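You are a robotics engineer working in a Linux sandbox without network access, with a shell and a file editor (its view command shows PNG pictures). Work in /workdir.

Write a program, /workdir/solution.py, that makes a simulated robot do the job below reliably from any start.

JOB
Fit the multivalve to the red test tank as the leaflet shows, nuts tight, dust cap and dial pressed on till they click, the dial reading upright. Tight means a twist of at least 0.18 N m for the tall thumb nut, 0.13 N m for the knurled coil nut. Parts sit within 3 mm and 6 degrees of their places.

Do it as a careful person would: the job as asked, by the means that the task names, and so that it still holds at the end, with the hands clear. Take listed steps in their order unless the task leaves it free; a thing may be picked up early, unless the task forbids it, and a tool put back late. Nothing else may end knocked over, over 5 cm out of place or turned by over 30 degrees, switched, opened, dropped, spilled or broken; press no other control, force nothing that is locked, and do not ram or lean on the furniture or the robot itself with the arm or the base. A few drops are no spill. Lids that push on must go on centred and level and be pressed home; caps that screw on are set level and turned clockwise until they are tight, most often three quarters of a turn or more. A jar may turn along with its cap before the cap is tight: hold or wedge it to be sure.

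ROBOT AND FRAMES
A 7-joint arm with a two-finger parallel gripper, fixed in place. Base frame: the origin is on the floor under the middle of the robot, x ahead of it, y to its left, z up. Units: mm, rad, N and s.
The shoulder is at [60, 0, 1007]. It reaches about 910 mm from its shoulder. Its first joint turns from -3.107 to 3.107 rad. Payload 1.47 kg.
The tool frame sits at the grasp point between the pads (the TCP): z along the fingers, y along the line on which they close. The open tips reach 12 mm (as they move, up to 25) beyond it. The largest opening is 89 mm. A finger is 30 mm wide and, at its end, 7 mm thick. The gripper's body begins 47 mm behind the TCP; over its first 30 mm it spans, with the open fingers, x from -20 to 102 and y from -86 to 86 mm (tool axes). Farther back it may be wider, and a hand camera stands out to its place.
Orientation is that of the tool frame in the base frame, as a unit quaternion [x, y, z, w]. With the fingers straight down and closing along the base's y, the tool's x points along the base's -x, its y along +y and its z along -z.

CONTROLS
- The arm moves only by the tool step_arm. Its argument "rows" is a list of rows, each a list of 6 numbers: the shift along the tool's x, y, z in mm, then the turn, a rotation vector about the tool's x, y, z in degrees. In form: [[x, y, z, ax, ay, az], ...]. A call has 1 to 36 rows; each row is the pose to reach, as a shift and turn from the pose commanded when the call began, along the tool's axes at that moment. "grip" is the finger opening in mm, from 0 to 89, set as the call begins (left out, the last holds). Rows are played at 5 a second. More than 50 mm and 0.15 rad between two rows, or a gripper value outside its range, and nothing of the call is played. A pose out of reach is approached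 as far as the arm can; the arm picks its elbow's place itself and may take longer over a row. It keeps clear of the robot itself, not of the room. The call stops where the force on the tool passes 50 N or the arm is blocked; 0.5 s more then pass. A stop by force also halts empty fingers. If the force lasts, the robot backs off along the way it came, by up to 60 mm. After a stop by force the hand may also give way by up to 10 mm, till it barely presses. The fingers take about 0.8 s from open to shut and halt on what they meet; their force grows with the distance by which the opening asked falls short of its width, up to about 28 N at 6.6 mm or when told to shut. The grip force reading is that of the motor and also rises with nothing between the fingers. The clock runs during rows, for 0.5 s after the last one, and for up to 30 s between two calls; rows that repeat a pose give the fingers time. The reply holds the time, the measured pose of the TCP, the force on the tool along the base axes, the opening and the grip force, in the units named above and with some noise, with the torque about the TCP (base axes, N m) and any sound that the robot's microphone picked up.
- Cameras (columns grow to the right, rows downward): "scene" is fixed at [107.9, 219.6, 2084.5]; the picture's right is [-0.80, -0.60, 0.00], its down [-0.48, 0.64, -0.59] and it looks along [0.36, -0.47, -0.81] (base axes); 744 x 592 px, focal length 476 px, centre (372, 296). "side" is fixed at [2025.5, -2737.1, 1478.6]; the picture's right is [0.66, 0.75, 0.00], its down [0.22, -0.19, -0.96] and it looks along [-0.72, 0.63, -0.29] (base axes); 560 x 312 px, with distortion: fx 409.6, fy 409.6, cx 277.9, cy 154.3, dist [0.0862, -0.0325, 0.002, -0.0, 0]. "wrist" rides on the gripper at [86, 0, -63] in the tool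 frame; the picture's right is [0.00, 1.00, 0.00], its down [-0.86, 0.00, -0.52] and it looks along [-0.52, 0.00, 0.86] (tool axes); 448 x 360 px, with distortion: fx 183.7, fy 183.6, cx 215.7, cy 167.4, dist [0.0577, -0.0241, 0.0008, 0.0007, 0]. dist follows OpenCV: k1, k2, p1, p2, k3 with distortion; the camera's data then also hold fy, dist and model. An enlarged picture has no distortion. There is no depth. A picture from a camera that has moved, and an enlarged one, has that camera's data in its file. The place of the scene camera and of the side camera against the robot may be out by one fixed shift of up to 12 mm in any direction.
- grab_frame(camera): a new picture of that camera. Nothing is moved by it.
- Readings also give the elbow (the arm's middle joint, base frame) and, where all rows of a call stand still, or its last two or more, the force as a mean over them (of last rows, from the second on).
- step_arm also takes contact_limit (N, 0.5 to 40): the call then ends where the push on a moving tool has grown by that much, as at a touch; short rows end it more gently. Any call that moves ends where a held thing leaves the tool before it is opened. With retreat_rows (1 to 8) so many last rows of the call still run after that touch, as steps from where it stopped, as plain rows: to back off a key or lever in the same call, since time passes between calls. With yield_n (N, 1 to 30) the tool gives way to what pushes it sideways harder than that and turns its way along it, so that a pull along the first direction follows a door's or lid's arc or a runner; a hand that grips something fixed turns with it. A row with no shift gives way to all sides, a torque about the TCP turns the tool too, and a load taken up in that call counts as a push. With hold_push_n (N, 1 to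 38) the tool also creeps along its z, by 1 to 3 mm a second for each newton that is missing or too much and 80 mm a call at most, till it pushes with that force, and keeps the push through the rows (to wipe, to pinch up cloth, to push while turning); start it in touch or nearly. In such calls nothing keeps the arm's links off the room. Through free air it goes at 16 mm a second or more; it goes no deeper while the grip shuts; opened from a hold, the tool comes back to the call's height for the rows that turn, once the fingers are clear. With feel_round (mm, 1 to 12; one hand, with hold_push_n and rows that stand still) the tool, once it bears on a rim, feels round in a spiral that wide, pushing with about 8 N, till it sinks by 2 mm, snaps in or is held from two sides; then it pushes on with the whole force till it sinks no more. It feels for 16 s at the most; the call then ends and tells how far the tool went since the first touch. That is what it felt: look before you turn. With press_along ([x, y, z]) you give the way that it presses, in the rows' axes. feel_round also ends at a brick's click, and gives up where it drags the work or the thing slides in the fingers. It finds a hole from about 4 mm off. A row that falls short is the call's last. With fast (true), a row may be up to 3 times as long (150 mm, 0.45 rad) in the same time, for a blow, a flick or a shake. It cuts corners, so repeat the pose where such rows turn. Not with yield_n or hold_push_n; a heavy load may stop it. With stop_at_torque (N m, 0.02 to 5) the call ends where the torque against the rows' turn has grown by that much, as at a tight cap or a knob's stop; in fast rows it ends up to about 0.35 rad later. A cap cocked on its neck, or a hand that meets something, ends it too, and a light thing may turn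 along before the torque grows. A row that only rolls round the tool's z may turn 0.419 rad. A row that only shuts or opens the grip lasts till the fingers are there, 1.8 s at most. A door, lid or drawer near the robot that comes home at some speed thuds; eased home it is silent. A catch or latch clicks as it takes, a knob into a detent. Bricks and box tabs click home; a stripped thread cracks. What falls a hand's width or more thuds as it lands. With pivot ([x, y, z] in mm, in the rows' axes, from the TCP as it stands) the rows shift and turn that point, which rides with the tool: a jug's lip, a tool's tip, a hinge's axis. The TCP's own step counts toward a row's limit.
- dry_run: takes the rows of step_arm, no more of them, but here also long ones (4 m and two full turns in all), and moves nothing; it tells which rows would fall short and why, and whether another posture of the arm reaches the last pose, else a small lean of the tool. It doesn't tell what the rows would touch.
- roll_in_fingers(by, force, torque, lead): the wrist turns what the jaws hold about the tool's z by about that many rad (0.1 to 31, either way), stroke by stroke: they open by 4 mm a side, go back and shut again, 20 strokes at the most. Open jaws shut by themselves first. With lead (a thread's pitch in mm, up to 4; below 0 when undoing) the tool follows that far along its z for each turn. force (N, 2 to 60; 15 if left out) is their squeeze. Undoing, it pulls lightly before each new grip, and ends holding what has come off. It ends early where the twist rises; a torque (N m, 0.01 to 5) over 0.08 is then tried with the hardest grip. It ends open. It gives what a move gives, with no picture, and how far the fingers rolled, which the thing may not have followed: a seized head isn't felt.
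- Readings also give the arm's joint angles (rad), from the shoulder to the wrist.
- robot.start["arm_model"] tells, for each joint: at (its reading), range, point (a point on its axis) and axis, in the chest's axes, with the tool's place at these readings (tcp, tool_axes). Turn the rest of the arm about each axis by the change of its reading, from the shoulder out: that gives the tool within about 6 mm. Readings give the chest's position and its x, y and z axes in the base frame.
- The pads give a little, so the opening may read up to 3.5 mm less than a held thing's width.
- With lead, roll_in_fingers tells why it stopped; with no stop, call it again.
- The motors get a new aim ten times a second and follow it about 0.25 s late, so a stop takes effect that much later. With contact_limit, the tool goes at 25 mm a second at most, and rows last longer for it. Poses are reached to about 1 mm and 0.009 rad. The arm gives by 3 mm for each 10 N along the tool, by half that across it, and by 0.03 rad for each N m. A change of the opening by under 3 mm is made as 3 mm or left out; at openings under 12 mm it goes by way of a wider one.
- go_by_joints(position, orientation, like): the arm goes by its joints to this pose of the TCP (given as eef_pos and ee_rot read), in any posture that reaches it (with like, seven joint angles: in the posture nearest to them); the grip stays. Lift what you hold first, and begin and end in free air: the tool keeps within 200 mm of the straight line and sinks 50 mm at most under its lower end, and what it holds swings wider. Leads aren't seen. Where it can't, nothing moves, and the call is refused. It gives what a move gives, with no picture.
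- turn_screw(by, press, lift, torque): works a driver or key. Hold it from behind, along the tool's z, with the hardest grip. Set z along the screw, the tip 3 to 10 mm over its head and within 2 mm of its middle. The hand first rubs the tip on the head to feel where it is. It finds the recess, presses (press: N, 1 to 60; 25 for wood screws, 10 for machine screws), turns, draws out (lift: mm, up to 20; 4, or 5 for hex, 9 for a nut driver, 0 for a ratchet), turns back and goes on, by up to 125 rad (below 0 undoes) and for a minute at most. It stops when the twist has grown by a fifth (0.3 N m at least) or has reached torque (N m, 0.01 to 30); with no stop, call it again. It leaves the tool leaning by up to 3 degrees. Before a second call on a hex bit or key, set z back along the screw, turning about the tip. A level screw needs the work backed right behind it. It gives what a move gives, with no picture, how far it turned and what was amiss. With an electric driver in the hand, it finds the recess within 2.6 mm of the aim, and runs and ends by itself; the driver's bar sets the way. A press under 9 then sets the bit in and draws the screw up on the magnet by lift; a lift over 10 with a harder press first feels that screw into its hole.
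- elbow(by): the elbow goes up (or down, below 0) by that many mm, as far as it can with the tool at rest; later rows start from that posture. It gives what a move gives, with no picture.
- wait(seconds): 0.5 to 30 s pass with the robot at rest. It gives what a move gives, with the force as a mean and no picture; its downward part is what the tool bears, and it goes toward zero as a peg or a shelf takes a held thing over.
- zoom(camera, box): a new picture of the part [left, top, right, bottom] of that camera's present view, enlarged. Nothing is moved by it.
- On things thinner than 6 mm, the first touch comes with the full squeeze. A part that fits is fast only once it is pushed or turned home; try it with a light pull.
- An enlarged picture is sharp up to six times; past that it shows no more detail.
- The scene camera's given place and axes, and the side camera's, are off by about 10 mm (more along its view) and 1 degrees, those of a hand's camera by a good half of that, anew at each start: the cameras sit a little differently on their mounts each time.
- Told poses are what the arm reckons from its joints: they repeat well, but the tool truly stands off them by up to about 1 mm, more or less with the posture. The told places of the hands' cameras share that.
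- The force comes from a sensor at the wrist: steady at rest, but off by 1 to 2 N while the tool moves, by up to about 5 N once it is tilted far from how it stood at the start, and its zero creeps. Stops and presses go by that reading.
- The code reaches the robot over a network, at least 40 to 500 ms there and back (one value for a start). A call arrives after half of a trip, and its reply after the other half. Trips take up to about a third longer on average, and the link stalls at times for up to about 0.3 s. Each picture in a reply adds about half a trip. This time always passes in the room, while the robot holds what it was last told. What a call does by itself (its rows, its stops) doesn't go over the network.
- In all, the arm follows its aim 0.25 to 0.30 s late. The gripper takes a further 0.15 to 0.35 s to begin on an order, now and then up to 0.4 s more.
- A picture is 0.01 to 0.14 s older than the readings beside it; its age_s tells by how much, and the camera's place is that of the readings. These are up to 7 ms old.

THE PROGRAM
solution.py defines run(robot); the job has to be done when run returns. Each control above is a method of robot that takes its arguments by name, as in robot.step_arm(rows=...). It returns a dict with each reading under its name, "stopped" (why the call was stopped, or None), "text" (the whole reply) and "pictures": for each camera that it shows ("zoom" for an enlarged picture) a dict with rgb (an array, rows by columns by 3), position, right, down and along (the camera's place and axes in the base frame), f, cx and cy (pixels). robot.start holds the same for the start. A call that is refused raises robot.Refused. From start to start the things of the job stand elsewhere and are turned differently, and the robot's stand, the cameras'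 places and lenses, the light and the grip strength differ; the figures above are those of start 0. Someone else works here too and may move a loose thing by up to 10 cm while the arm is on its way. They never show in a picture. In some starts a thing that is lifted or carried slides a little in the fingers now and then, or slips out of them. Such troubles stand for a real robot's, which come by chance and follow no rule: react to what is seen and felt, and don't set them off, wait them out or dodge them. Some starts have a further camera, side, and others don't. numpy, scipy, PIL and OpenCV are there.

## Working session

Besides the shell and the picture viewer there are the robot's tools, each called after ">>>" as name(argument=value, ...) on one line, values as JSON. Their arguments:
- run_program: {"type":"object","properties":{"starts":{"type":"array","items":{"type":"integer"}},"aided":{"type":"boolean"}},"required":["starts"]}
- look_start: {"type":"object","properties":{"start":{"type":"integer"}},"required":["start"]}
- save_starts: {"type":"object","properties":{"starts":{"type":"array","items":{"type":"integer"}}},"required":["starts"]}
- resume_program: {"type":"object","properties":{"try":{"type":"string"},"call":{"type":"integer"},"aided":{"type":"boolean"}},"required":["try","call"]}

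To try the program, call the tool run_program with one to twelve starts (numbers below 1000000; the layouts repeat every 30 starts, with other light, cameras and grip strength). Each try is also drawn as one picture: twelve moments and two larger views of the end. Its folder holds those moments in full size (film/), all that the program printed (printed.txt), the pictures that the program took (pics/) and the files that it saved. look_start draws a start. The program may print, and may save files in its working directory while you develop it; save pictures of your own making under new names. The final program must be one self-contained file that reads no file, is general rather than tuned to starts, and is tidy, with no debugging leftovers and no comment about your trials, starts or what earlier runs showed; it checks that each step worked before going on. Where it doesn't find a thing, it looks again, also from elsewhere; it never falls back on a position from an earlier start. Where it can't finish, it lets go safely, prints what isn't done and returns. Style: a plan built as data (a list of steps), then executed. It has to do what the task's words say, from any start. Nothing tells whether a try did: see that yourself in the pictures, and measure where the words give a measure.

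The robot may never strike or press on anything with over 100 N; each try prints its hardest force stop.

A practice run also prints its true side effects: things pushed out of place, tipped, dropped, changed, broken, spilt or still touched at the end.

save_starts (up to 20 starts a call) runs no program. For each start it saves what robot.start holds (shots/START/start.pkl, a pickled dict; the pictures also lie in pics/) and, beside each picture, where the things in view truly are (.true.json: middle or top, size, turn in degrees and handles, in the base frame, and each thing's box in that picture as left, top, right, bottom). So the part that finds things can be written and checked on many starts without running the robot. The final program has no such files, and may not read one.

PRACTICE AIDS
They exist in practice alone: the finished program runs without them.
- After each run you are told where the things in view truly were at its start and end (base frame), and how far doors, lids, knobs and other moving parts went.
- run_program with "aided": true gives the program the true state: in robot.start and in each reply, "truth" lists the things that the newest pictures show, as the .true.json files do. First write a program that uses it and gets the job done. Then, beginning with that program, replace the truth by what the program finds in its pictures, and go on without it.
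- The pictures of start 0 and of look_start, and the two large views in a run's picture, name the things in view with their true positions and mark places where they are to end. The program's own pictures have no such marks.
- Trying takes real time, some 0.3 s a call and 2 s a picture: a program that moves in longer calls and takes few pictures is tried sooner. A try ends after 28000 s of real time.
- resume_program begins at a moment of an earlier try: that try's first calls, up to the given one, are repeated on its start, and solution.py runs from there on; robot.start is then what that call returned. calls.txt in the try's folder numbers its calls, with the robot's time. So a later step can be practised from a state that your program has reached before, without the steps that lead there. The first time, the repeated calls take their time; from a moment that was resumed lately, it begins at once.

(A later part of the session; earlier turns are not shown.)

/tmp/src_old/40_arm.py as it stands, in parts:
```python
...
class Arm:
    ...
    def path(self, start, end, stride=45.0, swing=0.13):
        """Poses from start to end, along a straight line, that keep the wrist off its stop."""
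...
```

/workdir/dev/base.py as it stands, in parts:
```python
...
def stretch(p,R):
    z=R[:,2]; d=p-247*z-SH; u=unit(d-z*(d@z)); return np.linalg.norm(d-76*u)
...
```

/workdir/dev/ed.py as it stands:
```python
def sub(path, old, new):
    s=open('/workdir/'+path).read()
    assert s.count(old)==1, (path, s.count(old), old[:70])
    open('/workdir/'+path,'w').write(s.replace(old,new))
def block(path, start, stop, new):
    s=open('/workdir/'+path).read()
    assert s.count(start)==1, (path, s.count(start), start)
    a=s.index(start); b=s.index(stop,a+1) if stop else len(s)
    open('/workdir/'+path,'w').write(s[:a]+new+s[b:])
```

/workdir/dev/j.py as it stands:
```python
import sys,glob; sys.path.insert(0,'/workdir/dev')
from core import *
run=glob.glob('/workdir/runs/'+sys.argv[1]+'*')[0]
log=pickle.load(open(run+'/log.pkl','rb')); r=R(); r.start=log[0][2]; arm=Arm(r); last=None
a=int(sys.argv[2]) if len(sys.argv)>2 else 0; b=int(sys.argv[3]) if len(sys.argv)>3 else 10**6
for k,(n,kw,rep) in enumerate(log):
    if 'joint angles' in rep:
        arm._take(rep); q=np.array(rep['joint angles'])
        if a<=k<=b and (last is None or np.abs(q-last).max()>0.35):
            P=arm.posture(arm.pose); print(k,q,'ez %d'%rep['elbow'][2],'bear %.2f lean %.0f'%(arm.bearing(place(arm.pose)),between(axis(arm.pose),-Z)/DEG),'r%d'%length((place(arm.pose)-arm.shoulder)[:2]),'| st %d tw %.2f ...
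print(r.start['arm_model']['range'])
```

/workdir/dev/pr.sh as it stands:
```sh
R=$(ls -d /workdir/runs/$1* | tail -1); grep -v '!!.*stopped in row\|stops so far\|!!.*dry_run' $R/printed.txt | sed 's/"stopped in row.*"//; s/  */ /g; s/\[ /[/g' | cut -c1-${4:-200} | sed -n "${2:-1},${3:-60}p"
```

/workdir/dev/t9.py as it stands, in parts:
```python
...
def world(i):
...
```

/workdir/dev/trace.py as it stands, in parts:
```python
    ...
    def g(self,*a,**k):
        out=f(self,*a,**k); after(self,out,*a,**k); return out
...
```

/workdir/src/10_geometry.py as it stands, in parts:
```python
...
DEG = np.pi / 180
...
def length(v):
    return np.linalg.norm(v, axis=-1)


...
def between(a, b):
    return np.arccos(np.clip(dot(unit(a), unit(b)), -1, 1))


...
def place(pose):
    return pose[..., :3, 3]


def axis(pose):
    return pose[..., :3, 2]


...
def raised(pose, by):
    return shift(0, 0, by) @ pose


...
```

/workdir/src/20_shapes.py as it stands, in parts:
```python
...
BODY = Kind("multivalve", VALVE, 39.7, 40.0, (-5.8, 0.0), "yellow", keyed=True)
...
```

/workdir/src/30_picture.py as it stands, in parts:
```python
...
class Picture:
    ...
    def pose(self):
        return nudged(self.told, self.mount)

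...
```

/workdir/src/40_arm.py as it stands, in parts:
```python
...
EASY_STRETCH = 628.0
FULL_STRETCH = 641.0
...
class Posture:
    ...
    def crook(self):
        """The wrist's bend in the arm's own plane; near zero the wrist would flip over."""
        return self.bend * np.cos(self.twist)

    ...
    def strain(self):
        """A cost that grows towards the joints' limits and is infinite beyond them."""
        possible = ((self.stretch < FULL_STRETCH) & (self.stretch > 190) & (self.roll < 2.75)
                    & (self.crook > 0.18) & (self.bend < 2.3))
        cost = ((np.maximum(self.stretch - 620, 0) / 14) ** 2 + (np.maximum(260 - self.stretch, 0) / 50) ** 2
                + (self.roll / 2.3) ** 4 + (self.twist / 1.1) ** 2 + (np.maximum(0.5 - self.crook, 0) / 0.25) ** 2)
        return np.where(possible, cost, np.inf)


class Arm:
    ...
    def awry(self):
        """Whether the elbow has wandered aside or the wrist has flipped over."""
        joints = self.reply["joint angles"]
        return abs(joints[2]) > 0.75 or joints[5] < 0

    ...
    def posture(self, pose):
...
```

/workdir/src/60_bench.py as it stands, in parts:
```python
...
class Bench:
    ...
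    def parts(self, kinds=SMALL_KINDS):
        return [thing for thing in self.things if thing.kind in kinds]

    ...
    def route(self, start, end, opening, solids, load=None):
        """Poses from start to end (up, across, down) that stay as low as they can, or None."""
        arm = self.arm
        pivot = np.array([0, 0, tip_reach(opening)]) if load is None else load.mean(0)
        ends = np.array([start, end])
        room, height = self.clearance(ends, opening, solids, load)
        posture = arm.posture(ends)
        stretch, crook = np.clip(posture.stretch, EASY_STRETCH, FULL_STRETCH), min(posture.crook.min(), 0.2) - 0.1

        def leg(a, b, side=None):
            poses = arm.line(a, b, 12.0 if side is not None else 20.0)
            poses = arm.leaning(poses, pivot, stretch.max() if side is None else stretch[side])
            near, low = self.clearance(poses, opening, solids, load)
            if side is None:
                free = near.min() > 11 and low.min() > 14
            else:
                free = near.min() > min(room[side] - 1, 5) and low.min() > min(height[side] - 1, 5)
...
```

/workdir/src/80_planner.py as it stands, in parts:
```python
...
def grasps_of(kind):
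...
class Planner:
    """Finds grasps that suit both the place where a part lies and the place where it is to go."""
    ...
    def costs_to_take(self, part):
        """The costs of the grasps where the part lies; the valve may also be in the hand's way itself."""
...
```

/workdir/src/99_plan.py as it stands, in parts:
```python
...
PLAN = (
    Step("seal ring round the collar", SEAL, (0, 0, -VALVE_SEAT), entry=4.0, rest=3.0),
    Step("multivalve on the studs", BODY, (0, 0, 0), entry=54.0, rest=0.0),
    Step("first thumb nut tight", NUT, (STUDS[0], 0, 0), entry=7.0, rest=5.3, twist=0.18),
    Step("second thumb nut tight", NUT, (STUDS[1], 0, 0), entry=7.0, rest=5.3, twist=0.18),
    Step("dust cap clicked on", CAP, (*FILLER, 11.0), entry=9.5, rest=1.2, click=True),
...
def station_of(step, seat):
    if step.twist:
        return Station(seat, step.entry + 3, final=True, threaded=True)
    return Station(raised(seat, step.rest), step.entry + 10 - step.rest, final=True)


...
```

```bash
cd /workdir && sed -i 's/return abs(joints\[2\]) > 0.75 or joints\[5\] < 0/return abs(joints[2]) > 0.75 or joints[5] < 0 or abs(joints[6]) > 2.9/' src/40_arm.py && export OMP_NUM_THREADS=1 OPENBLAS_NUM_THREADS=1 && (python3 dev/t9.py 0 1 2 3 4 5 6 7 8 9 > /tmp/t9a.txt 2>&1 & python3 dev/t9.py 10 11 12 13 14 15 16 17 18 19 > /tmp/t9b.txt 2>&1; wait); cat /tmp/t9a.txt /tmp/t9b.txt | sed 's/seal r:/r/; s/multiv:/v/; s/thumb :/n/g; s/dust c:/cap/; s/coil n:/cn/'
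```

```text
0 r(6) 0G | v NONE | n NONE | n(0) 0L 52S 0G12/2.5 | cap(1) 0G | dial:(1) 0G | coil:(0) 7G | cn(1) 0G3/0.0 14s
1 r(6) 0G | v(0) 22G | n(0) 0L 37S 0G24/0.0 | n(0) 52S 0G20/0.0 | cap(1) 7G | dial:(0) 0G | coil:(1) 22G | cn(1) 7S 0G3/0.0 16s
2 r(3) 0G | v(1) 37G | n(1) 15eL 52S 0G24/0.0 | n(0) 7L 52S 0G12/1.5 | cap(1) 0G | dial:(2) 0S 0G | coil:(0) 15G | cn NONE 15s
3 r(6) 0G | v(0) 22G | n(0) 7L 52S 0G24/0.0 | n(0) 0L 52S 0G20/0.0 | cap(1) 0G | dial:(1) 15G | coil:(0) 0G | cn(1) 0G3/0.0 16s
4 r(3) 0G | v(0) 15G | n(0) 0L 52S 0G24/0.0 | n(0) 7L 37S 0G20/0.0 | cap(1) 0G | dial:(0) 7G | coil:(0) 0G | cn(1) 0G3/0.0 19s
5 r(6) 0G | v(0) 7G | n(0) 37S 0G24/0.0 | n(0) 0L 52S 0G20/0.0 | cap(1) 0G | dial:(0) 0G | coil:(0) 7G | cn(1) 0G3/0.0 13s
6 r(2) 0G | v(1) 30G | n(0) 0L 37S 0G24/0.0 | n(0) 0L 52S 0G20/0.0 | cap(1) 0G | dial:(0) 0G | coil:(0) 0G | - 13s
7 r(6) 0G | v(1) 30G | n NONE | n(0) 52S 0G20/0.0 | cap(1) 0G | dial:(1) 0G | coil: NONE | cn(1) 0G3/0.0 14s
8 r(6) 0G | v NONE | n(0) 7L 37S 0G24/0.0 | n(0) 37S 0G12/2.5 | cap(1) 0G | dial:(0) 0G | coil:(0) 7G | cn(2) 15S 0G3/0.0 12s
9 r(6) 0G | v(0) 15G | n(0) 15L 52S 0G24/0.0 | n(0) 7L 52S 0G20/0.0 | cap(1) 0G | dial:(2) 0S 0G | coil:(0) 0G | cn(1) 0G3/0.0 18s
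10 r(2) 0G | v(0) 0G | n(0) 7L 52S 0G24/0.0 | n(0) 52S 0G20/0.0 | cap(1) 0G | dial:(0) 0G | coil:(0) 7G | cn(1) 0G3/0.0 23s
11 r(6) 0G | v(0) 22G | n(0) 7L 52S 0G24/0.0 | n(0) 0L 52S 0G20/0.0 | cap(1) 0G | dial:(0) 0G | coil:(0) 0G | cn(1) 0G3/0.0 14s
12 r(6) 0G | v(0) 0G | n(0) 0L 52S 0G24/0.0 | n(0) 37S 0G20/0.0 | cap(2) 0G | dial:(0) 0G | coil:(0) 0G | cn(1) 0G3/0.0 20s
13 r(6) 0G | v(0) 15G | n(0) 52S 0G24/0.0 | n(0) 0L 52S 0G20/0.0 | cap(1) 0G | dial:(0) 0G | coil:(2) 15G | cn(1) 0G3/0.0 20s
14 r(6) 0G | v(0) 0G | n(1) 15eL 37S 0G24/0.0 | n(2) 15L 52S 0G20/0.0 | cap(1) 0G | dial:(1) 7G | coil:(0) 0G | cn(1) 7S 0G3/0.0 17s
15 r(5) 0G | v(1) 30G | n(0) 0L 37S 0G24/0.0 | n(0) 52S 0G18/0.0 | cap(1) 0G | dial:(0) 0G | coil:(0) 0G | cn(1) 0G3/0.0 14s
16 r(6) 0G | v(0) 15G | n(0) 52S 0G24/0.0 | n(0) 0L 52S 0G20/0.0 | cap(1) 0G | dial:(0) 0G | coil:(0) 7G | cn(1) 0G3/0.0 19s
17 r(6) 0G | v(0) 22G | n(0) 0L 52S 0G24/0.0 | n(0) 7L 52S 0G20/0.0 | cap(1) 0G | dial:(0) 0G | coil:(0) 15G | cn(1) 0G3/0.0 18s
18 r(6) 0G | v(1) 37G | n(0) 37S 0G24/0.0 | n(0) 0L 52S 0G12/0.0 | cap(1) 0G | dial:(0) 0G | coil:(0) 0G | cn(1) 15S 0G3/0.0 14s
19 r(5) 0G | v(0) 22G | n(0) 7L 52S 0G24/0.0 | n(0) 0L 52S 0G20/0.0 | cap(1) 0G | dial:(1) 0G | coil:(0) 0G | cn(1) 0G3/0.0 17s
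```

```bash
cd /workdir && cat > /tmp/q.py <<'EOF'
import sys; sys.path.insert(0,'/workdir/dev')
from t9 import *
for i in (0,8,2,18,7):
    arm,bench=world(i); pl=Planner(arm,bench); part=bench.parts([BODY])[0]; goal=station_of(PLAN[1],raised(bench.tank,11))
    here=pl.costs_to_take(part); g=grasps_of(BODY); idx=np.argwhere(np.isfinite(here)&g.final)
    T=g.tools[tuple(idx.T)]; P=arm.posture(goal.pose@T); P2=arm.posture(raised(goal.pose@T,64)); Q=arm.posture(part.pose@T)
    print(i,'r valve %.0f tank %.0f'%(length((part.middle-arm.shoulder)[:2]),length((place(bench.tank)-arm.shoulder)[:2])),len(idx))
    o=np.argsort(-P.crook)[:400:80]
    for k in o: print('   lean %.0f'%(between(axis(T[k]),-Z)/DEG),'here %.1f st %.0f'%(here[tuple(idx[k])],Q.stretch[k]),'crook %.2f %.2f tw %.2f roll %.2f'%(P.crook[k],P2.crook[k],P.twist[k],P.roll[k]))
EOF
python3 /tmp/q.py
```

```text
0 r valve 854 tank 670 191
   lean 38 here 3.3 st 641 crook 0.23 0.17 tw 2.15 roll 1.74
   lean 53 here 5.2 st 637 crook -0.07 0.06 tw 1.47 roll 0.80
   lean 45 here 4.5 st 638 crook -0.19 0.02 tw 0.95 roll 2.50
8 r valve 854 tank 670 192
   lean 38 here 3.3 st 641 crook 0.24 0.17 tw 2.15 roll 1.75
   lean 53 here 5.1 st 637 crook -0.07 0.06 tw 1.47 roll 0.80
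   lean 45 here 3.5 st 638 crook -0.19 0.02 tw 0.95 roll 0.64
2 r valve 833 tank 676 342
   lean 38 here 3.3 st 639 crook 0.33 0.44 tw 0.99 roll 1.69
   lean 45 here 15.1 st 632 crook 0.22 0.31 tw 1.22 roll 1.24
   lean 38 here 2.2 st 632 crook 0.19 0.29 tw 1.05 roll 1.49
   lean 38 here 14.4 st 621 crook 0.15 0.25 tw 1.15 roll 1.55
   lean 45 here 7.4 st 608 crook 0.07 0.11 tw 1.70 roll 1.04
18 r valve 837 tank 638 439
   lean 38 here 6.3 st 634 crook 0.21 0.19 tw 2.04 roll 1.53
   lean 45 here 3.5 st 636 crook 0.17 0.18 tw 1.82 roll 1.05
   lean 30 here 2.3 st 636 crook 0.09 0.22 tw 0.56 roll 0.66
   lean 38 here 4.7 st 638 crook -0.04 0.05 tw 1.34 roll 2.03
   lean 45 here 2.7 st 617 crook -0.10 0.08 tw 1.35 roll 0.79
7 r valve 797 tank 620 789
   lean 45 here 4.2 st 640 crook 0.50 0.59 tw 1.02 roll 2.10
   lean 23 here 1.7 st 629 crook 0.43 0.57 tw 0.54 roll 1.15
   lean 38 here 2.1 st 622 crook 0.35 0.46 tw 1.02 roll 1.30
   lean 23 here 2.7 st 635 crook 0.32 0.47 tw 0.15 roll 0.26
   lean 23 here 0.8 st 621 crook 0.28 0.43 tw 0.17 roll 0.28
```

```bash
cd /workdir && python3 - <<'EOF'
import sys; sys.path.insert(0,'/workdir/dev')
from ed import *
p='src/40_arm.py'
sub(p,"return self.bend * np.cos(self.twist)","return np.minimum(self.bend, self.bend * np.cos(self.twist))")
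block(p,"        possible = ((self.stretch < FULL","        return np.where(possible","""        twist = self.twist * np.minimum(np.abs(self.bend) / 0.5, 1)
        possible = ((self.stretch < FULL_STRETCH) & (self.stretch > 190) & (self.roll < 2.75)
                    & (self.crook > -0.25) & (self.bend < 2.3) & (twist < 1.35))
        cost = ((np.maximum(self.stretch - 620, 0) / 14) ** 2 + (np.maximum(260 - self.stretch, 0) / 50) ** 2
                + (self.roll / 2.3) ** 4 + twist ** 2 + (np.maximum(0.5 - self.crook, 0) / 0.2) ** 2)
""")
sub('src/60_bench.py',"        stretch, crook = np.clip(posture.stretch, EASY_STRETCH, FULL_STRETCH), min(posture.crook.min(), 0.2) - 0.1\n","        stretch = np.clip(posture.stretch, EASY_STRETCH, FULL_STRETCH)\n        crook = 0.1 if posture.crook.min() > 0.2 else -1.0\n")
EOF
export OMP_NUM_THREADS=1 OPENBLAS_NUM_THREADS=1 && (python3 dev/t9.py 0 18 > /tmp/t9a.txt 2>&1 & python3 dev/t9.py 8 2 > /tmp/t9b.txt 2>&1; wait); cat /tmp/t9a.txt /tmp/t9b.txt;  python3 dev/build.py dev/rec.py dev/trace.py
```

```text
0 seal r:(6) 0G | multiv:(2) 37G | thumb : NONE | thumb :(0) 0L 52S 0G12/2.5 | dust c:(1) 0G | dial:(1) 0G | coil:(0) 7G | coil n:(1) 0G3/0.0 15s
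18 seal r:(6) 0G | multiv:(1) 37G | thumb :(0) 37S 0G24/0.0 | thumb :(0) 0L 52S 0G12/0.0 | dust c:(1) 0G | dial:(0) 0G | coil:(0) 0G | coil n:(1) 15S 0G3/0.0 15s
8 seal r:(6) 0G | multiv:(2) 37G | thumb :(0) 7L 37S 0G24/0.0 | thumb :(0) 37S 0G12/2.5 | dust c:(1) 0G | dial:(0) 0G | coil:(0) 7G | coil n:(2) 15S 0G3/0.0 14s
2 seal r:(3) 0G | multiv:(1) 37G | thumb :(1) 15eL 52S 0G24/0.0 | thumb :(0) 7L 52S 0G12/1.5 | dust c:(1) 0G | dial:(2) 0S 0G | coil:(0) 15G | coil n: NONE 16s
```

>>> run_program(starts=[5,4], aided=true)

```text
start 5: the program ran to its end; ended at 1005 s after 419 calls; force stops 0; side effects: none; picture: runs/031_start5/film.png
truly, at the start (base frame, mm): seal ring middle [677.0, 23.0, 753.0], turned -4.0 degrees; multivalve middle [754.0, 180.0, 799.0], turned 0.0 degrees; valve coil middle [574.0, 287.0, 754.0], turned -11.0 degrees; tall thumb nut middle [389.0, 243.0, 753.0], turned -124.0 degrees; tall thumb nut middle [600.0, -27.0, 753.0], turned -109.0 degrees; dust cap middle [764.0, -3.0, 748.0], turned -132.0 degrees; level dial middle [462.0, 9.0, 748.0], turned 16.0 degrees; knurled coil nut middle [410.0, 76.0, 747.0], turned 1.0 degrees; multivalve leaflet middle [550.0, 448.0, 873.0], turned -2.0 degrees
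truly, at the end (base frame, mm): seal ring middle [541.0, 139.0, 812.0], turned 2.0 degrees; multivalve middle [544.0, 140.0, 810.0], turned 0.0 degrees; valve coil middle [561.0, 159.0, 841.0], turned 1.0 degrees; tall thumb nut middle [610.0, 140.0, 838.0], turned -2.0 degrees; tall thumb nut middle [478.0, 140.0, 838.0], turned -141.0 degrees; dust cap middle [558.0, 117.0, 840.0], turned -147.0 degrees; level dial middle [523.0, 140.0, 844.0], turned 1.0 degrees; knurled coil nut middle [561.0, 157.0, 862.0], turned -116.0 degrees; multivalve leaflet middle [550.0, 448.0, 873.0], turned -2.0 degrees
ce the first touch: [-0.8, -1.2, -24.0]', 'stopped in row 3: it sank and bears again, or is held from two sides; the commanded pose is now the measured one']
[369 t805]   call step_arm {'hold_push_n': 6, 'feel_round': 3} stopped in row 3: it sank and bears again, or is held from t [563.7 166.7 867. ] [-1.78 -1.03  2.03]
[370 t807]   call step_arm {'hold_push_n': 1}  [563.8 166.8 867. ] [-1.37 -0.1   0.2 ]
[372 t810]   let go [21, 20]
[373 t810]   base q0.64 n240 [ 0.41 -0.85 -0.13 -0.    0.04  0.19]
[373 t810]   check q0.79 n285 [ 0.3 -0.   1.9  0.3 -0.3 -0.6] TRUE-EST [-0.   0.5 -3.1] tilt 0/0 yaw 1
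Done: coil on its post.
[373 t810] ===== coil nut tight real 812
[376 t817] visit [-130, -63] 170 True
[378 t817]   see [-130, -63] [('coil nut', 1, 1.8), ('coil nut', 0, 1.16)]
[378 t817] take coil nut [-131, -61] lean 0 w23 -> goal
[383 t825]   reach_round q0.79 n151 [-0.3 -1.9  0.  -0.   0.  -0. ] TRUE-EST [ 1.5 -0.  -0.9] tilt 0/0
[385 t829]   lower False left [-0.47  0.13  0.09] dF [-0.8 -0.4 -0.1]
[387 t831]   took 22.1
[391 t840]   in hand [-0.34 -1.22 -0.35] [ 0.01  0.6  -0.  ] q0.80 TRUE-EST [3.2 1.1 1.3] tilt 1/0
[391 t840]   base q0.66 n237 [ 0.01 -0.28 -0.11 -0.04  0.02  0.16]
[393 t843]   trim [-0.07 -0.17  0.2   0.1   0.01 -0.25]
[394 t844]   lower True left [-0.24 -1.52  7.74] dF [-1.  -1.9  1. ]
[397 t848]   holds True [ 1.37 -2.77 -6.04]
[399 t852]   let go [21, 18]
[400 t852]   base q0.67 n198 [ 0.03 -0.07 -0.17 -0.02  0.01  0.05]
[400 t852]   check q0.77 n151 [-1.3 -1.7  2.4 -0.1  0.3 -0. ] TRUE-EST [ 1.9  1.3 -0.3] tilt 0/0
[405 t855]   reach_round q0.77 n151 [-1.3 -1.7  0.   0.   0.1 -0. ] TRUE-EST [ 2.   1.4 -0.5] tilt 0/0
[407 t859]   lower False left [ 0.01  0.62 -0.13] dF [0.3 0.  0.1]
[410 t862]   trim [-0.33  0.35 -0.07 -0.24  0.15 -0.34]
   !! 411 roll_in_fingers ['fingers rolled: 18.85', 'strokes: 7']
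[411 t925]   call roll_in_fingers {'by': 20.0}  [561.5 157.1 886.7] [-1.23 -0.01  0.37]
   !! 412 roll_in_fingers ['fingers rolled: 14.992', 'strokes: 7', 'stopped: the twist at the wrist rose to the torque asked for']
[412 t992]   call roll_in_fingers {'by': 20.0} the twist at the wrist rose to the torque asked for [561.9 157.2 884. ] [-1.36  0.27  0.3 ]
[415 t997]   twist 0.2696459372220613
[417 t999]   base q0.64 n193 [-0.15  0.47 -0.35 -0.02  0.   -0.01]
[417 t999]   check q0.82 n116 [ 1.4 -1.   1.3 -0.1 -0.2 -0. ] TRUE-EST [-0.6  0.1 -2.3] tilt 0/1
Done: coil nut tight.
[419 t1005] visit [0, 0] 300 True
[419 t1005] end real 1084

start 4: the program ran to its end; ended at 1093 s after 451 calls; force stops 0; side effects: none; picture: runs/031_start4/film.png
truly, at the start (base frame, mm): seal ring middle [635.0, -46.0, 753.0], turned -46.0 degrees; multivalve middle [802.0, 19.0, 799.0], turned -45.0 degrees; valve coil middle [458.0, 159.0, 754.0], turned 13.0 degrees; tall thumb nut middle [527.0, 277.0, 753.0], turned 89.0 degrees; tall thumb nut middle [621.0, 342.0, 753.0], turned -141.0 degrees; dust cap middle [586.0, 308.0, 748.0], turned -178.0 degrees; level dial middle [707.0, 231.0, 748.0], turned -45.0 degrees; knurled coil nut middle [494.0, 227.0, 747.0], turned 142.0 degrees
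truly, at the end (base frame, mm): multivalve middle [626.0, 139.0, 810.0], turned -45.0 degrees; valve coil middle [651.0, 140.0, 841.0], turned -45.0 degrees; tall thumb nut middle [578.0, 185.0, 838.0], turned -111.0 degrees; tall thumb nut middle [672.0, 92.0, 838.0], turned -113.0 degrees; dust cap middle [619.0, 112.0, 840.0], turned -133.0 degrees; level dial middle [611.0, 153.0, 844.0], turned -43.0 degrees; knurled coil nut middle [650.0, 139.0, 862.0], turned -21.0 degrees; multivalve leaflet middle [869.0, 324.0, 873.0], turned -51.0 degrees
ouch: [-2.2, -1.3, -26.5]', 'stopped in row 3: it sank and bears again, or is held from two sides; the commanded pose is now the measured one']
[401 t897]   call step_arm {'hold_push_n': 6, 'feel_round': 3} stopped in row 3: it sank and bears again, or is held from t [659.8 144.4 864. ] [-1.21 -0.99  2.76]
[402 t898]   call step_arm {'hold_push_n': 1}  [659.9 144.3 864. ] [-0.58 -0.24  0.26]
[404 t902]   let go [21, 19]
[405 t902]   base q0.70 n255 [ 0.26 -0.06  0.17 -0.04  0.06  0.13]
[405 t902]   check q0.86 n280 [ 0.2  0.4  1.7  0.1 -0.4 -1.3] TRUE-EST [-1.   0.5 -1.9] tilt 0/0 yaw 2
Done: coil on its post.
[405 t902] ===== coil nut tight real 866
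[408 t908] visit [-151, -28] 170 True
[410 t908]   see [-151, -28] [('coil nut', 1, 1.77), ('coil nut', 0, 1.22)]
[410 t908] take coil nut [-151, -30] lean 0 w23 -> goal
[415 t916]   reach_round q0.78 n151 [-1.8 -1.1  0.  -0.2 -0.  -0. ] TRUE-EST [ 0.2  0.8 -0.2] tilt 0/0
[417 t920]   lower False left [ 0.12  0.08 -0.28] dF [ 0.2 -0.3 -0.3]
[419 t922]   took 22.9
[422 t928]   in hand [-0.66  0.96 -0.67] [-0.04  0.22  0.  ] q0.83 TRUE-EST [ 1.1 -1.4  0.2] tilt 1/0
[422 t928]   base q0.61 n217 [ 0.29  0.03  0.08  0.01 -0.01  0.12]
[427 t934]   trim [-0.73 -0.01 -0.25  0.45  0.12 -0.04]
[428 t936]   lower True left [ 0.3  -0.73  7.53] dF [ 0.  -0.3  0.6]
[431 t940]   holds True [ 3.33 -1.31 -5.94]
[433 t943]   let go [21, 17]
[434 t943]   base q0.72 n240 [ 0.72  0.08  0.02 -0.04  0.03  0.15]
[434 t943]   check q0.84 n151 [-0.2 -0.4  3.9  0.2  0.1  0. ] TRUE-EST [-0.3  1.6 -0.7] tilt 0/0
[439 t946]   reach_round q0.82 n150 [ 0.4 -0.3  0.  -0.  -0.1 -0. ] TRUE-EST [-0.2  1.4 -0.7] tilt 0/0
[441 t950]   lower False left [ 0.16  0.1  -0.4 ] dF [-0.1  0.   0.6]
[442 t951]   trim [ 0.32  0.04 -0.1  -0.04  0.2   0.26]
   !! 443 roll_in_fingers ['fingers rolled: 19.199', 'strokes: 7']
[443 t1014]   call roll_in_fingers {'by': 20.0}  [650.1 138.2 886.8] [-0.05 -0.42 -0.03]
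   !! 444 roll_in_fingers ['fingers rolled: 14.818', 'strokes: 7', 'stopped: the twist at the wrist rose to the torque asked for']
[444 t1080]   call roll_in_fingers {'by': 20.0} the twist at the wrist rose to the torque asked for [650.4 136.8 883.9] [-0.24 -0.6  -0.17]
[447 t1085]   twist 0.22848873775778092
[449 t1087]   base q0.71 n126 [ 0.29  0.09  0.02 -0.01  0.02  0.05]
[449 t1087]   check q0.82 n151 [-0.6  0.1  1.4 -0.4  0.5 -0. ] TRUE-EST [-0.1  0.7 -1.4] tilt 0/1
Done: coil nut tight.
[451 t1093] visit [0, 0] 300 True
[451 t1093] end real 1124
```

```bash
cd /workdir && sh dev/pr.sh 031_start5 9 200 170 | grep -v ' see \|^\[[0-9]* t[0-9]*\] \(visit\|trim\|let go\|took\|lower False\)'
```

```text
[24 t29] ===== seal ring round the collar real 44
[35 t61] take seal ring [138, -118] lean 0 w12 -> goal
[40 t70] reach_round q0.57 n270 [-3.4 0.6 0. 0.5 0.3 0. ] TRUE-EST [2.3 -0.4 -0.9] tilt 0/1
[42 t73] lower True left [0.12 -0. 2.01] dF [-0.3 0.3 0.3]
[47 t80] in hand [-0.6 -1.04 -0.59] [0.2 -3.81 0.01] q0.53 TRUE-EST [0.7 -0.2 0.8] tilt 1/4
[47 t80] base q0.73 n106 [-0.81 0.1 0.37 0.01 -0.02 -0.02]
[49 t82] in hand [-0.89 -0.37 -0.89] [0.24 3.95 0.01] q0.65 TRUE-EST [1. 0.9 1.4] tilt 4/4
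[49 t82] base q0.76 n98 [-0.6 0.09 0.27 0.01 -0.01 -0.01]
[51 t83] in hand [0.22 -0.04 0.23] [0.11 0.2 -0. ] q0.66 TRUE-EST [1.8 0.6 1.6] tilt 1/0
[51 t83] base q0.76 n94 [-0.67 0.16 0.32 0.01 -0.01 -0.01]
[57 t90] lower True left [0.28 -0.13 8.48] dF [-0.2 0.1 0.2]
[60 t94] base q0.84 n145 [-0.71 0.18 0.87 0.02 0.12 -0.03]
[60 t94] check q0.77 n274 [1.1 -0.5 0.9 0.2 -0.3 0. ] TRUE-EST [1. -0.3 -2.6] tilt 0/0
Done: seal ring round the collar.
[60 t94] ===== multivalve on the studs real 99
[65 t101] take multivalve [216, 39] lean 7 w79 -> goal
[70 t108] reach_round q0.68 n467 [-2.4 -1.2 0.2 -0. 0.3 0.2] 
[77 t122] in hand [-0.59 -0.11 -0.76] [-0.03 0.39 0.46] q0.58 
[77 t122] base q0.84 n95 [0.19 -0.12 -0.01 -0. 0. -0.03]
[83 t131] lower True left [0.14 -0.13 19.2 ] dF [-0.2 -0.5 0.4]
[84 t134] call step_arm {'hold_push_n': 6, 'feel_round': 3} stopped in row 3: it sank and bears again, or is held from t [549.7 142.6 831.3] [-1.71 -0.41 -1.94]
[85 t136] call step_arm {'hold_push_n': 1} [550.5 142.6 831.3] [-0.91 -0.06 -4.93]
[88 t140] base q0.84 n41 [0.02 -0.13 0.02 0. -0. -0. ]
[88 t140] check q0.72 n462 [0.1 0.4 1. -0.1 -0.2 -0.1] 
Done: multivalve on the studs.
[88 t140] ===== first thumb nut tight real 145
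[95 t148] take thumb nut [58, -168] lean 0 w25 -> ([24, -154], 0)
[100 t157] reach_round q0.65 n291 [0.1 -0.3 -1.6 0.5 -0.3 -0. ] TRUE-EST [0.8 2.4 -0. ] tilt 90/90
[107 t169] in hand [-0.15 0.34 -0.15] [-0. 0.46 -0.16] q0.74 TRUE-EST [2. -0. 0.4] tilt 89/89
[109 t172] lower True left [0.31 0.23 9.11] dF [-0.5 0.2 1. ]
[111 t176] take thumb nut [33, -169] lean 53 w25 -> ([33, -169], 1)
[113 t178] no travel dry_run would fall short: row 28, 29, 30 (row 28: joint 7 at its end (1 is at the shoulder); short by 2.0 mm and 0.471 rad; another posture of the ar
[113 t178] no way 41.2
[113 t178] take thumb nut [33, -169] lean 38 w25 -> ([33, -169], 1)
[118 t181] reach_round q0.68 n214 [-0. -3.9 -1.6 1.2 -0.2 0. ] TRUE-EST [1.1 -3.5 -1. ] tilt 90/90
[126 t195] in hand [-1.07 -1.61 -1.03] [-0. -0. 0.] q0.78 TRUE-EST [3.3 0.5 -0.1] tilt 1/0
[128 t199] lower True left [0.03 0.05 6.3 ] dF [0.6 0.1 1. ]
[130 t202] take thumb nut [33, -169] lean 0 w25 -> goal
[135 t210] reach_round q0.72 n272 [2.3 1.9 -0. 0.6 -0.2 -0. ] TRUE-EST [2.3 0.5 -0.8] tilt 0/1
[142 t222] in hand [-0.12 -1.15 -0.12] [0.27 0.49 -0. ] q0.74 TRUE-EST [3.2 0.6 -0.1] tilt 0/0
[142 t222] base q0.67 n257 [0.1 0.33 -0. 0.06 0.04 0.34]
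[147 t229] lower True left [-0.33 -1.31 6.14] dF [-0.7 -3.1 1.2]
[150 t232] holds True [3.13 -1.69 -7.01]
[153 t236] base q0.67 n226 [0.36 0.08 0.07 0.01 0.03 0.05]
[153 t236] check q0.77 n274 [-2.5 -2.7 0.1 -0.5 0.5 -0. ] TRUE-EST [3. 2.8 1.6] tilt 0/1
[156 t239] base q0.73 n210 [0.02 0.74 0.14 -0. 0.03 -0.03]
[156 t239] check q0.79 n258 [-2.8 -0.5 -0.1 -0. 1.1 -0. ] TRUE-EST [3.5 0. 1.7] tilt 0/1
[159 t243] base q0.64 n264 [0.13 0.89 0.21 -0.01 0.04 0.23]
[159 t243] check q0.76 n262 [0.8 -1.4 1.1 0.7 0.3 -0. ] TRUE-EST [-0.1 1.2 0.5] tilt 0/1
[164 t247] reach_round q0.68 n275 [0.1 -3. 0. 0.2 0.4 -0. ] TRUE-EST [0.8 3.3 0.7] tilt 0/0
 !! 167 roll_in_fingers ['fingers rolled: 19.548', 'strokes: 7']
[167 t315] call roll_in_fingers {'by': 20.0} [478.5 139.6 872. ] [-0.68 -0.18 0.02]
 !! 168 roll_in_fingers ['fingers rolled: 13.928', 'strokes: 7', 'stopped: the twist at the wrist rose to the torque asked for']
[168 t384] call roll_in_fingers {'by': 20.0} the twist at the wrist rose to the torque asked for [478.8 139.5 870.5] [-0.84 0.05 -0.04]
[171 t388] twist 0.2811971999323888
[173 t390] base q0.78 n208 [0.28 0.38 0.33 0.01 0.06 0.12]
[173 t390] check q0.74 n275 [-0.4 -0. -0.2 0.6 -0.5 -0. ] TRUE-EST [1.2 0.3 -1.7] tilt 0/1
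Done: first thumb nut tight.
[173 t390] ===== second thumb nut tight real 390
[178 t396] take thumb nut [-150, 106] lean 0 w25 -> ([-174, 110], 0)
[183 t405] reach_round q0.68 n291 [0.1 -1. -3.3 -0. 0.2 -0. ] TRUE-EST [1.4 1.4 0.1] tilt 90/90
[190 t414] in hand [-0.43 -0.29 -0.44] [0. 0.04 -0.1 ] q0.61 TRUE-EST [1.8 -0. 0.9] tilt 90/90
[192 t417] lower True left [0.22 0.41 9.45] dF [-0.2 -0.3 0.5]
[194 t421] take thumb nut [-159, 119] lean 38 w25 -> ([-159, 119], 1)
[199 t424] reach_round q0.73 n211 [-0. 1.1 -2.8 -0.2 -0.6 -0. ] TRUE-EST [4. 1.7 -0.1] tilt 90/89
[206 t437] in hand [-0.3 0.08 -0.3 ] [-0. -0. 0.] q0.81 TRUE-EST [3.4 0.5 -3. ] tilt 1/0
[208 t441] lower True left [0.32 0.18 4.68] dF [0.2 0.5 0.6]
[210 t444] take thumb nut [-159, 119] lean 0 w25 -> goal
[215 t452] reach_round q0.66 n272 [-0.8 -2.8 -0. -0.4 0.1 0. ] TRUE-EST [2.5 1.8 -0.8] tilt 0/0
[222 t466] in hand [-0.19 -1.32 -0.2 ] [-0.06 0.31 0. ] q0.72 TRUE-EST [3.5 1.3 0.5] tilt 1/1
[222 t466] base q0.74 n257 [-0.61 -1.06 0.13 0.1 0.02 0.14]
[228 t473] lower True left [-0.4 0.15 6.79] dF [-0.3 -0.4 0.6]
[231 t477] holds True [-0.87 -0.26 -7.26]
[234 t481] base q0.71 n284 [-0.43 -0.47 0.06 0.06 0.04 0.16]
[234 t481] check q0.74 n272 [-2.8 -2.8 0. -0.7 0.5 0. ] TRUE-EST [3. 2.5 1.3] tilt 0/1
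[237 t484] base q0.79 n225 [0.28 -0.33 -0.21 0.06 -0. 0.06]
[237 t484] check q0.74 n263 [-3.8 -0.2 -0.1 -0.2 1.1 0. ] TRUE-EST [3.2 0.1 1.6] tilt 0/1
[240 t488] base q0.72 n267 [-0.25 -0.45 -0.08 0.04 -0.01 0.04]
[240 t488] check q0.72 n258 [0.6 -1.5 1.1 0.5 -0.1 -0. ] TRUE-EST [-0.3 1.7 0.3] tilt 0/1
[245 t493] reach_round q0.71 n275 [-1.7 -2.4 0. 0.6 0.1 -0. ] TRUE-EST [1.7 2.2 0.2] tilt 0/0
 !! 251 roll_in_fingers ['fingers rolled: 19.722', 'strokes: 7']
[251 t564] call roll_in_fingers {'by': 20.0} [610.9 140.1 862.9] [-0.78 -0.01 0.13]
 !! 252 roll_in_fingers ['fingers rolled: 13.928', 'strokes: 7', 'stopped: the twist at the wrist rose to the torque asked for']
[252 t633] call roll_in_fingers {'by': 20.0} the twist at the wrist rose to the torque asked for [610.2 140. 861. ] [-0.88 0.04 0.22]
[257 t639] twist 0.3403102182302689
[259 t641] base q0.78 n230 [0.09 -0.44 0.01 0.04 0. 0.05]
[259 t641] check q0.75 n274 [-0.8 -0.2 -0.2 -0.3 -0.5 -0. ] TRUE-EST [0.9 0.2 -1.9] tilt 0/1
Done: second thumb nut tight.
[259 t641] ===== dust cap clicked on real 613
[264 t648] take dust cap [223, -145] lean 0 w22 -> goal
[269 t655] reach_round q0.80 n131 [-1.1 0.5 -0. 0. -0.2 -0. ] TRUE-EST [1.2 -0.1 -0.2] tilt 0/0
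[276 t667] in hand [-0.24 0.35 -0.23] [0.04 0.11 -0. ] q0.66 TRUE-EST [1.1 -0. -0.2] tilt 0/0
[276 t667] base q0.68 n223 [-0.15 0.06 0.03 0. 0.01 0.16]
[279 t671] lower True left [-0.47 -0.18 11.64] dF [0.1 0. -0.4]
[280 t677] call step_arm {'hold_push_n': 6, 'feel_round': 3} stopped in row 3: it sank and bears again, or is held from t [551.7 118.3 861.3] [-2.28 0.24 5.31]
[281 t679] call step_arm {'hold_push_n': 1} [551.6 118.4 861.3] [-0.48 0.27 0.71]
[284 t682] base q0.71 n269 [-0.12 0.14 0.1 -0.01 0.01 0.17]
[284 t682] check q0.77 n131 [-1.2 0.3 -0.6 0.5 0.9 0. ] TRUE-EST [1.5 -0.3 -0.4] tilt 0/1
[290 t690] lower True left [-0.1 0.39 4.93] dF [-0.2 -0.1 0.5]
[291 t691] push 8 [0.22 0.46 4.18] z 874.5
[292 t692] push 15 [-0.39 0. 8.61] z 874.3
[293 t694] push 21 [-1.43 -0.51 14.59] z 874.2
[294 t695] push 27 [-2.46 -0.32 20.4 ] z 873.8
 !! 295 step_arm ['heard: snap']
[295 t696] push 32 [-2.44 0.06 24.07] z 872.9
[298 t699] base q0.72 n224 [-0.16 0.36 0.01 0.02 -0.01 0.18]
[298 t699] check q0.72 n108 [-0.6 0.4 -0.5 0.5 1. 0. ] TRUE-EST [1. -0.6 -0.8] tilt 0/1
Done: dust cap clicked on.
[298 t699] ===== dial clicked on upright real 683
[304 t704] take dial [-79, -129] lean 0 w37 -> goal
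[309 t714] reach_round q0.93 n186 [-2.6 -0.8 0.2 -0. -0.1 0. ] TRUE-EST [2.2 0.3 -0.7] tilt 0/0 yaw -0
[316 t726] in hand [-0.1 -0.2 -0.1] [-0.01 0.15 1. ] q0.88 TRUE-EST [2.3 0.2 1.1] tilt 0/0 yaw 1
[316 t726] base q0.80 n183 [0.27 0.35 0.1 0. -0. 0.06]
[322 t733] lower True left [-0.25 -0.39 10.92] dF [-0.1 0. -0.1]
[323 t741] call step_arm {'hold_push_n': 6, 'feel_round': 3} stopped in row 3: it sank and bears again, or is held from t [520.6 140.1 866. ] [-1.95 -0.09 5.69]
[324 t743] call step_arm {'hold_push_n': 1} [520.7 140.3 866. ] [-0.85 -0.15 0.8 ]
[327 t746] base q0.81 n141 [0. 0.06 0.17 -0. 0.01 0.08]
[327 t746] check q0.98 n186 [-0.4 0.5 0.9 0.2 0.1 -0. ] TRUE-EST [1.2 0.6 -1.7] tilt 0/0 yaw 1
[334 t755] lower True left [-0.07 -0.08 3.85] dF [0.1 -0.2 0.3]
[335 t756] push 8 [-0.19 -0.78 4.55] z 878.5
[336 t757] push 15 [-1.66 -0.5 9.26] z 878.4
[337 t758] push 21 [-1.81 -0.55 14.26] z 878.1
 !! 338 step_arm ['heard: snap']
[338 t760] push 27 [-2.26 -1.19 19.14] z 877.2
[341 t763] base q0.86 n138 [0.22 0.06 0.15 0.02 0.02 0.04]
[341 t763] check q0.98 n162 [-0.5 0.1 0.3 0.2 0.3 -0. ] TRUE-EST [1.1 -0.1 -1.6] tilt 0/0 yaw 1
Done: dial clicked on upright.
[341 t763] ===== coil on its post real 760
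```

View /workdir/runs/031_start5/film.png

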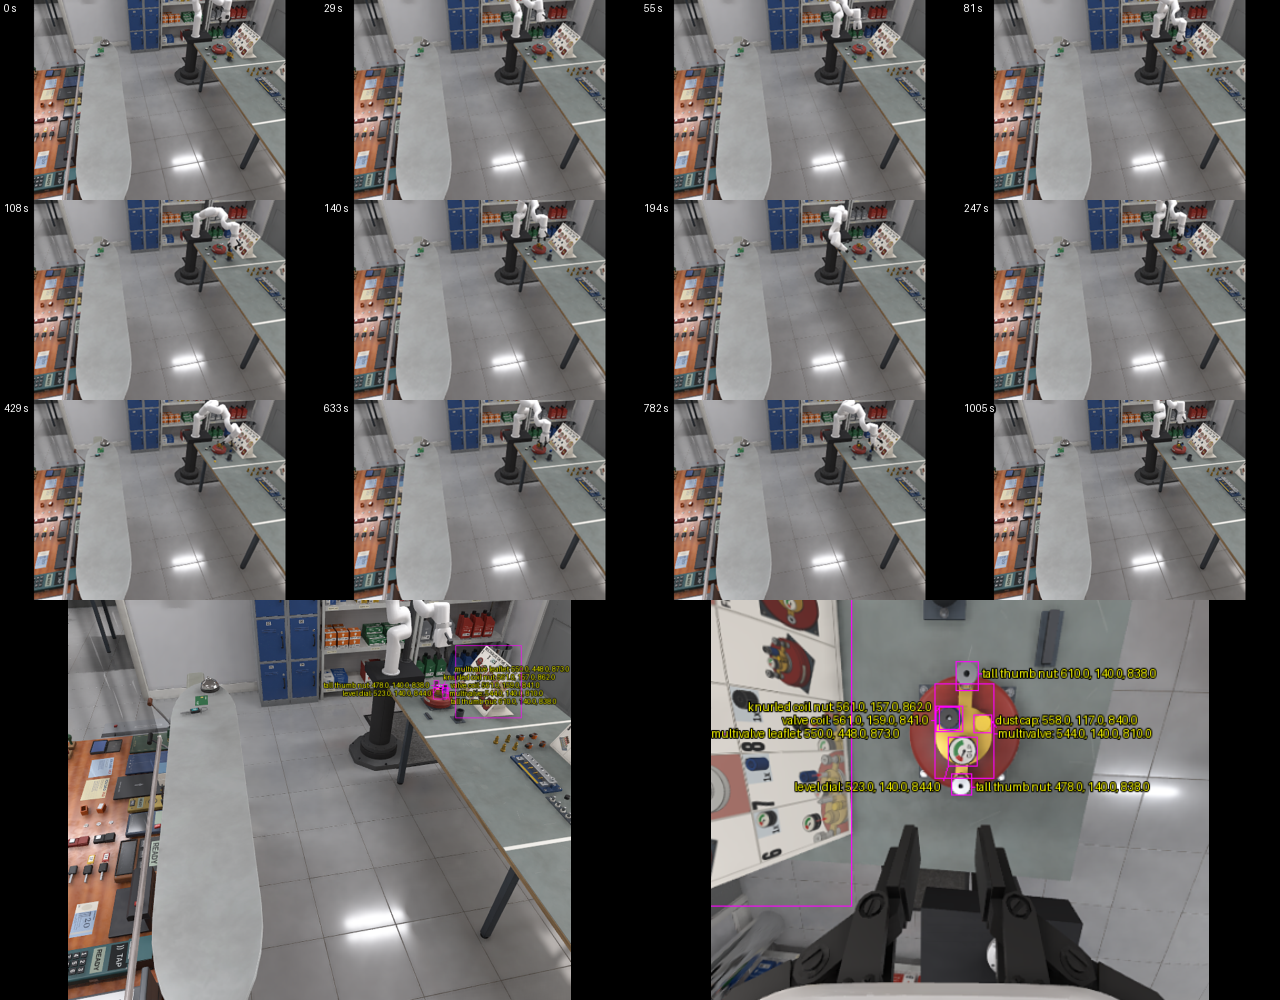

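```bash
cd /workdir; cp -r src /tmp/src_031; sh dev/pr.sh 031_start4 9 400 150 | grep 'take \|in hand\|check\|went\|holds\|Setback\|twist 0\|no \|SHORT' | sed 's/.*the tool went/ went/; s/, .stopped.*//' | cut -c1-130; python3 dev/j.py 031_start4 | awk '{print $1,$2,$3,$4,$5,$6,$7,$8,$9}' | python3 -c "
import sys,re
q=[[float(x) for x in re.findall(r'-?\d+\.\d*',l)[:7]] for l in sys.stdin if not l.startswith('[[')]
import numpy as np; q=np.array([x for x in q if len(x)==7]); print(q.min(0),q.max(0))"; grep -c go_by_joints runs/031_start*/calls.txt
```

```text
[29 t61] take seal ring [142, -123] lean 0 w12 -> goal
[44 t94] in hand [-0.5 -1.14 -0.5 ] [0.1 -0.28 0. ] q0.60 TRUE-EST [0.4 0.3 0.4] tilt 1/0
[53 t104] check q0.80 n278 [1.1 -0.7 1.1 -0. -0.3 -0. ] TRUE-EST [-0.9 1.2 -2.2] tilt 0/0
[57 t111] take multivalve [216, 41] lean 15 w79 -> goal
[69 t132] in hand [-0.43 0.51 -0.56] [-0.18 0.49 0.14] q0.71 
[76 t144] check q0.70 n456 [0.3 -0. 0.3 0. 0. -0.3] 
[82 t151] take thumb nut [-142, 141] lean 0 w25 -> ([-202, 115], 0)
[94 t171] in hand [-0.67 1.02 -0.68] [-0. 0.05 0.21] q0.71 TRUE-EST [2.5 -0.9 0.2] tilt 90/90
[98 t178] take thumb nut [-219, 119] lean 53 w25 -> ([-219, 119], 1)
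[100 t180] no travel dry_run would fall short: row 28, 29, 30 (row 28: the arm is stretched; short by 2.0 mm and 2.251 rad; anothe
[100 t180] no way 41.2
[100 t180] take thumb nut [-219, 119] lean 38 w25 -> ([-219, 119], 1)
[112 t195] in hand [-1.28 0.53 -1.22] [-0. -0. 0.] q0.77 TRUE-EST [4.2 -0.5 -1.7] tilt 0/0
[116 t202] take thumb nut [-219, 119] lean 0 w25 -> goal
[132 t237] in hand [-0.17 1.5 -0.18] [0.15 -0.14 0. ] q0.70 TRUE-EST [1.6 -1.4 -0.5] tilt 0/0
[138 t246] holds False [0.18 -0.26 -0.46]
 went since the first touch: [-0.9, 0.2, -1.3]']
[143 t268] holds False [-0.31 0.16 -0.57]
[147 t273] in hand [-1. -0.66 -1.01] [0.18 -8.9 0.01] q0.71 TRUE-EST [2. -0.8 0.5] tilt 9/9
Setback: the thumb nut has turned in the fingers.
[150 t278] in hand [0.11 0.01 0.11] [0.18 -1.72 0.03] q0.66 TRUE-EST [2.1 -1.1 0. ] tilt 0/2
[162 t291] take thumb nut [-164, 28] lean 0 w25 -> ([-202, 31], 0)
[174 t315] in hand [0.12 -0.11 0.12] [-0. -0.15 0.15] q0.74 TRUE-EST [1.6 0.2 -0.2] tilt 90/90
[178 t321] take thumb nut [-219, 35] lean 53 w25 -> ([-219, 35], 1)
[190 t338] in hand [-0.8 0.52 -0.93] [0.18 -0.04 -0.14] q0.84 TRUE-EST [1.2 -1.4 0.7] tilt 1/0
[194 t344] take thumb nut [-219, 35] lean 0 w25 -> goal
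[206 t360] in hand [-0.94 1.12 -0.95] [-0.11 -0.26 0. ] q0.72 TRUE-EST [1.6 -0.9 0.4] tilt 1/0
[215 t372] holds True [-1.54 -1.18 -6.6 ]
[218 t376] check q0.67 n275 [-0.6 -3. 0.8 -0.4 0.1 0. ] TRUE-EST [0.7 2.1 1.8] tilt 0/0
[221 t379] check q0.78 n261 [-2.2 -2.2 1.4 -0.8 0.7 0. ] TRUE-EST [1.1 0.4 1.4] tilt 0/1
[224 t382] check q0.73 n258 [1.7 -0.9 0.1 0.3 0.2 -0. ] TRUE-EST [-2.9 2.8 2.4] tilt 0/0
[236 t528] twist 0.34948432928207285
[238 t530] check q0.75 n274 [-0.4 -0.4 -0.2 0.4 -0.7 -0. ] TRUE-EST [-0.4 -0.3 -0.8] tilt 0/1
[245 t535] take thumb nut [21, -165] lean 0 w25 -> goal
[257 t560] in hand [-0.92 1.05 -0.97] [-0.06 -0.33 -0. ] q0.70 TRUE-EST [1.1 -1.5 0. ] tilt 1/1
[266 t571] holds True [-1.04 -0.54 -7.32]
[269 t574] check q0.72 n271 [-1.2 -3.5 -0. -0.7 0.5 0. ] TRUE-EST [2.6 2.9 2.6] tilt 0/1
[272 t577] check q0.75 n266 [-2.8 -2.2 -0.3 0.1 1. -0. ] TRUE-EST [2.7 0.7 3. ] tilt 0/1
[275 t580] check q0.75 n261 [1.5 -0.1 0. 0.2 0.6 0. ] TRUE-EST [-2.4 2.6 2.9] tilt 0/1
[291 t730] twist 0.2423221800400232
[293 t732] check q0.74 n275 [-0.7 0.3 0.1 0.5 -1.2 0. ] TRUE-EST [0.1 -0. -0.8] tilt 0/1
[298 t740] take dust cap [-143, 91] lean 0 w22 -> goal
[310 t762] in hand [-0.65 1.05 -0.66] [-0.05 -0.15 -0. ] q0.72 TRUE-EST [1. -1.3 -0. ] tilt 0/0
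[319 t774] check q0.82 n132 [0.3 -0.7 -0.6 0.1 -0.4 0. ] TRUE-EST [-0.7 2.4 0.8] tilt 0/0
[331 t788] check q0.79 n108 [0.6 -0.4 -0.7 -0.2 -0.7 -0. ] TRUE-EST [-1. 1.1 0.7] tilt 0/1
[337 t793] take dial [-3, 124] lean 8 w37 -> goal
[349 t815] in hand [-0.71 0.47 -0.8 ] [0.06 -0.08 0.51] q0.88 TRUE-EST [2. -0.9 -0.1] tilt 0/0 yaw 1
[360 t834] check q0.99 n186 [-0.2 -1.3 1. 0.5 -0.3 0. ] TRUE-EST [0.9 0.8 -0.6] tilt 0/1 yaw 2
[373 t850] check q0.98 n166 [-0.1 -0.6 0.8 0.3 -0.2 -0. ] TRUE-EST [0.1 0.7 -0.9] tilt 0/0 yaw 2
[382 t863] take coil [-127, -105] lean 0 w28 -> goal
[394 t885] in hand [-0.1 1.13 -0.12] [-0.02 -0.52 0.08] q0.77 TRUE-EST [1.6 -1.5 0.2] tilt 0/1 yaw 1
[405 t902] check q0.86 n280 [0.2 0.4 1.7 0.1 -0.4 -1.3] TRUE-EST [-1. 0.5 -1.9] tilt 0/0 yaw 2
[410 t908] take coil nut [-151, -30] lean 0 w23 -> goal
[422 t928] in hand [-0.66 0.96 -0.67] [-0.04 0.22 0. ] q0.83 TRUE-EST [1.1 -1.4 0.2] tilt 1/0
[431 t940] holds True [3.33 -1.31 -5.94]
[434 t943] check q0.84 n151 [-0.2 -0.4 3.9 0.2 0.1 0. ] TRUE-EST [-0.3 1.6 -0.7] tilt 0/0
[447 t1085] twist 0.22848873775778092
[449 t1087] check q0.82 n151 [-0.6 0.1 1.4 -0.4 0.5 -0. ] TRUE-EST [-0.1 0.7 -1.4] tilt 0/1
[-0.4  -0.44 -0.79  0.99 -0.83  0.29 -2.44] [1.41 1.29 0.92 2.54 0.57 1.7  3.06]
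runs/031_start4/calls.txt:3
runs/031_start5/calls.txt:1
```

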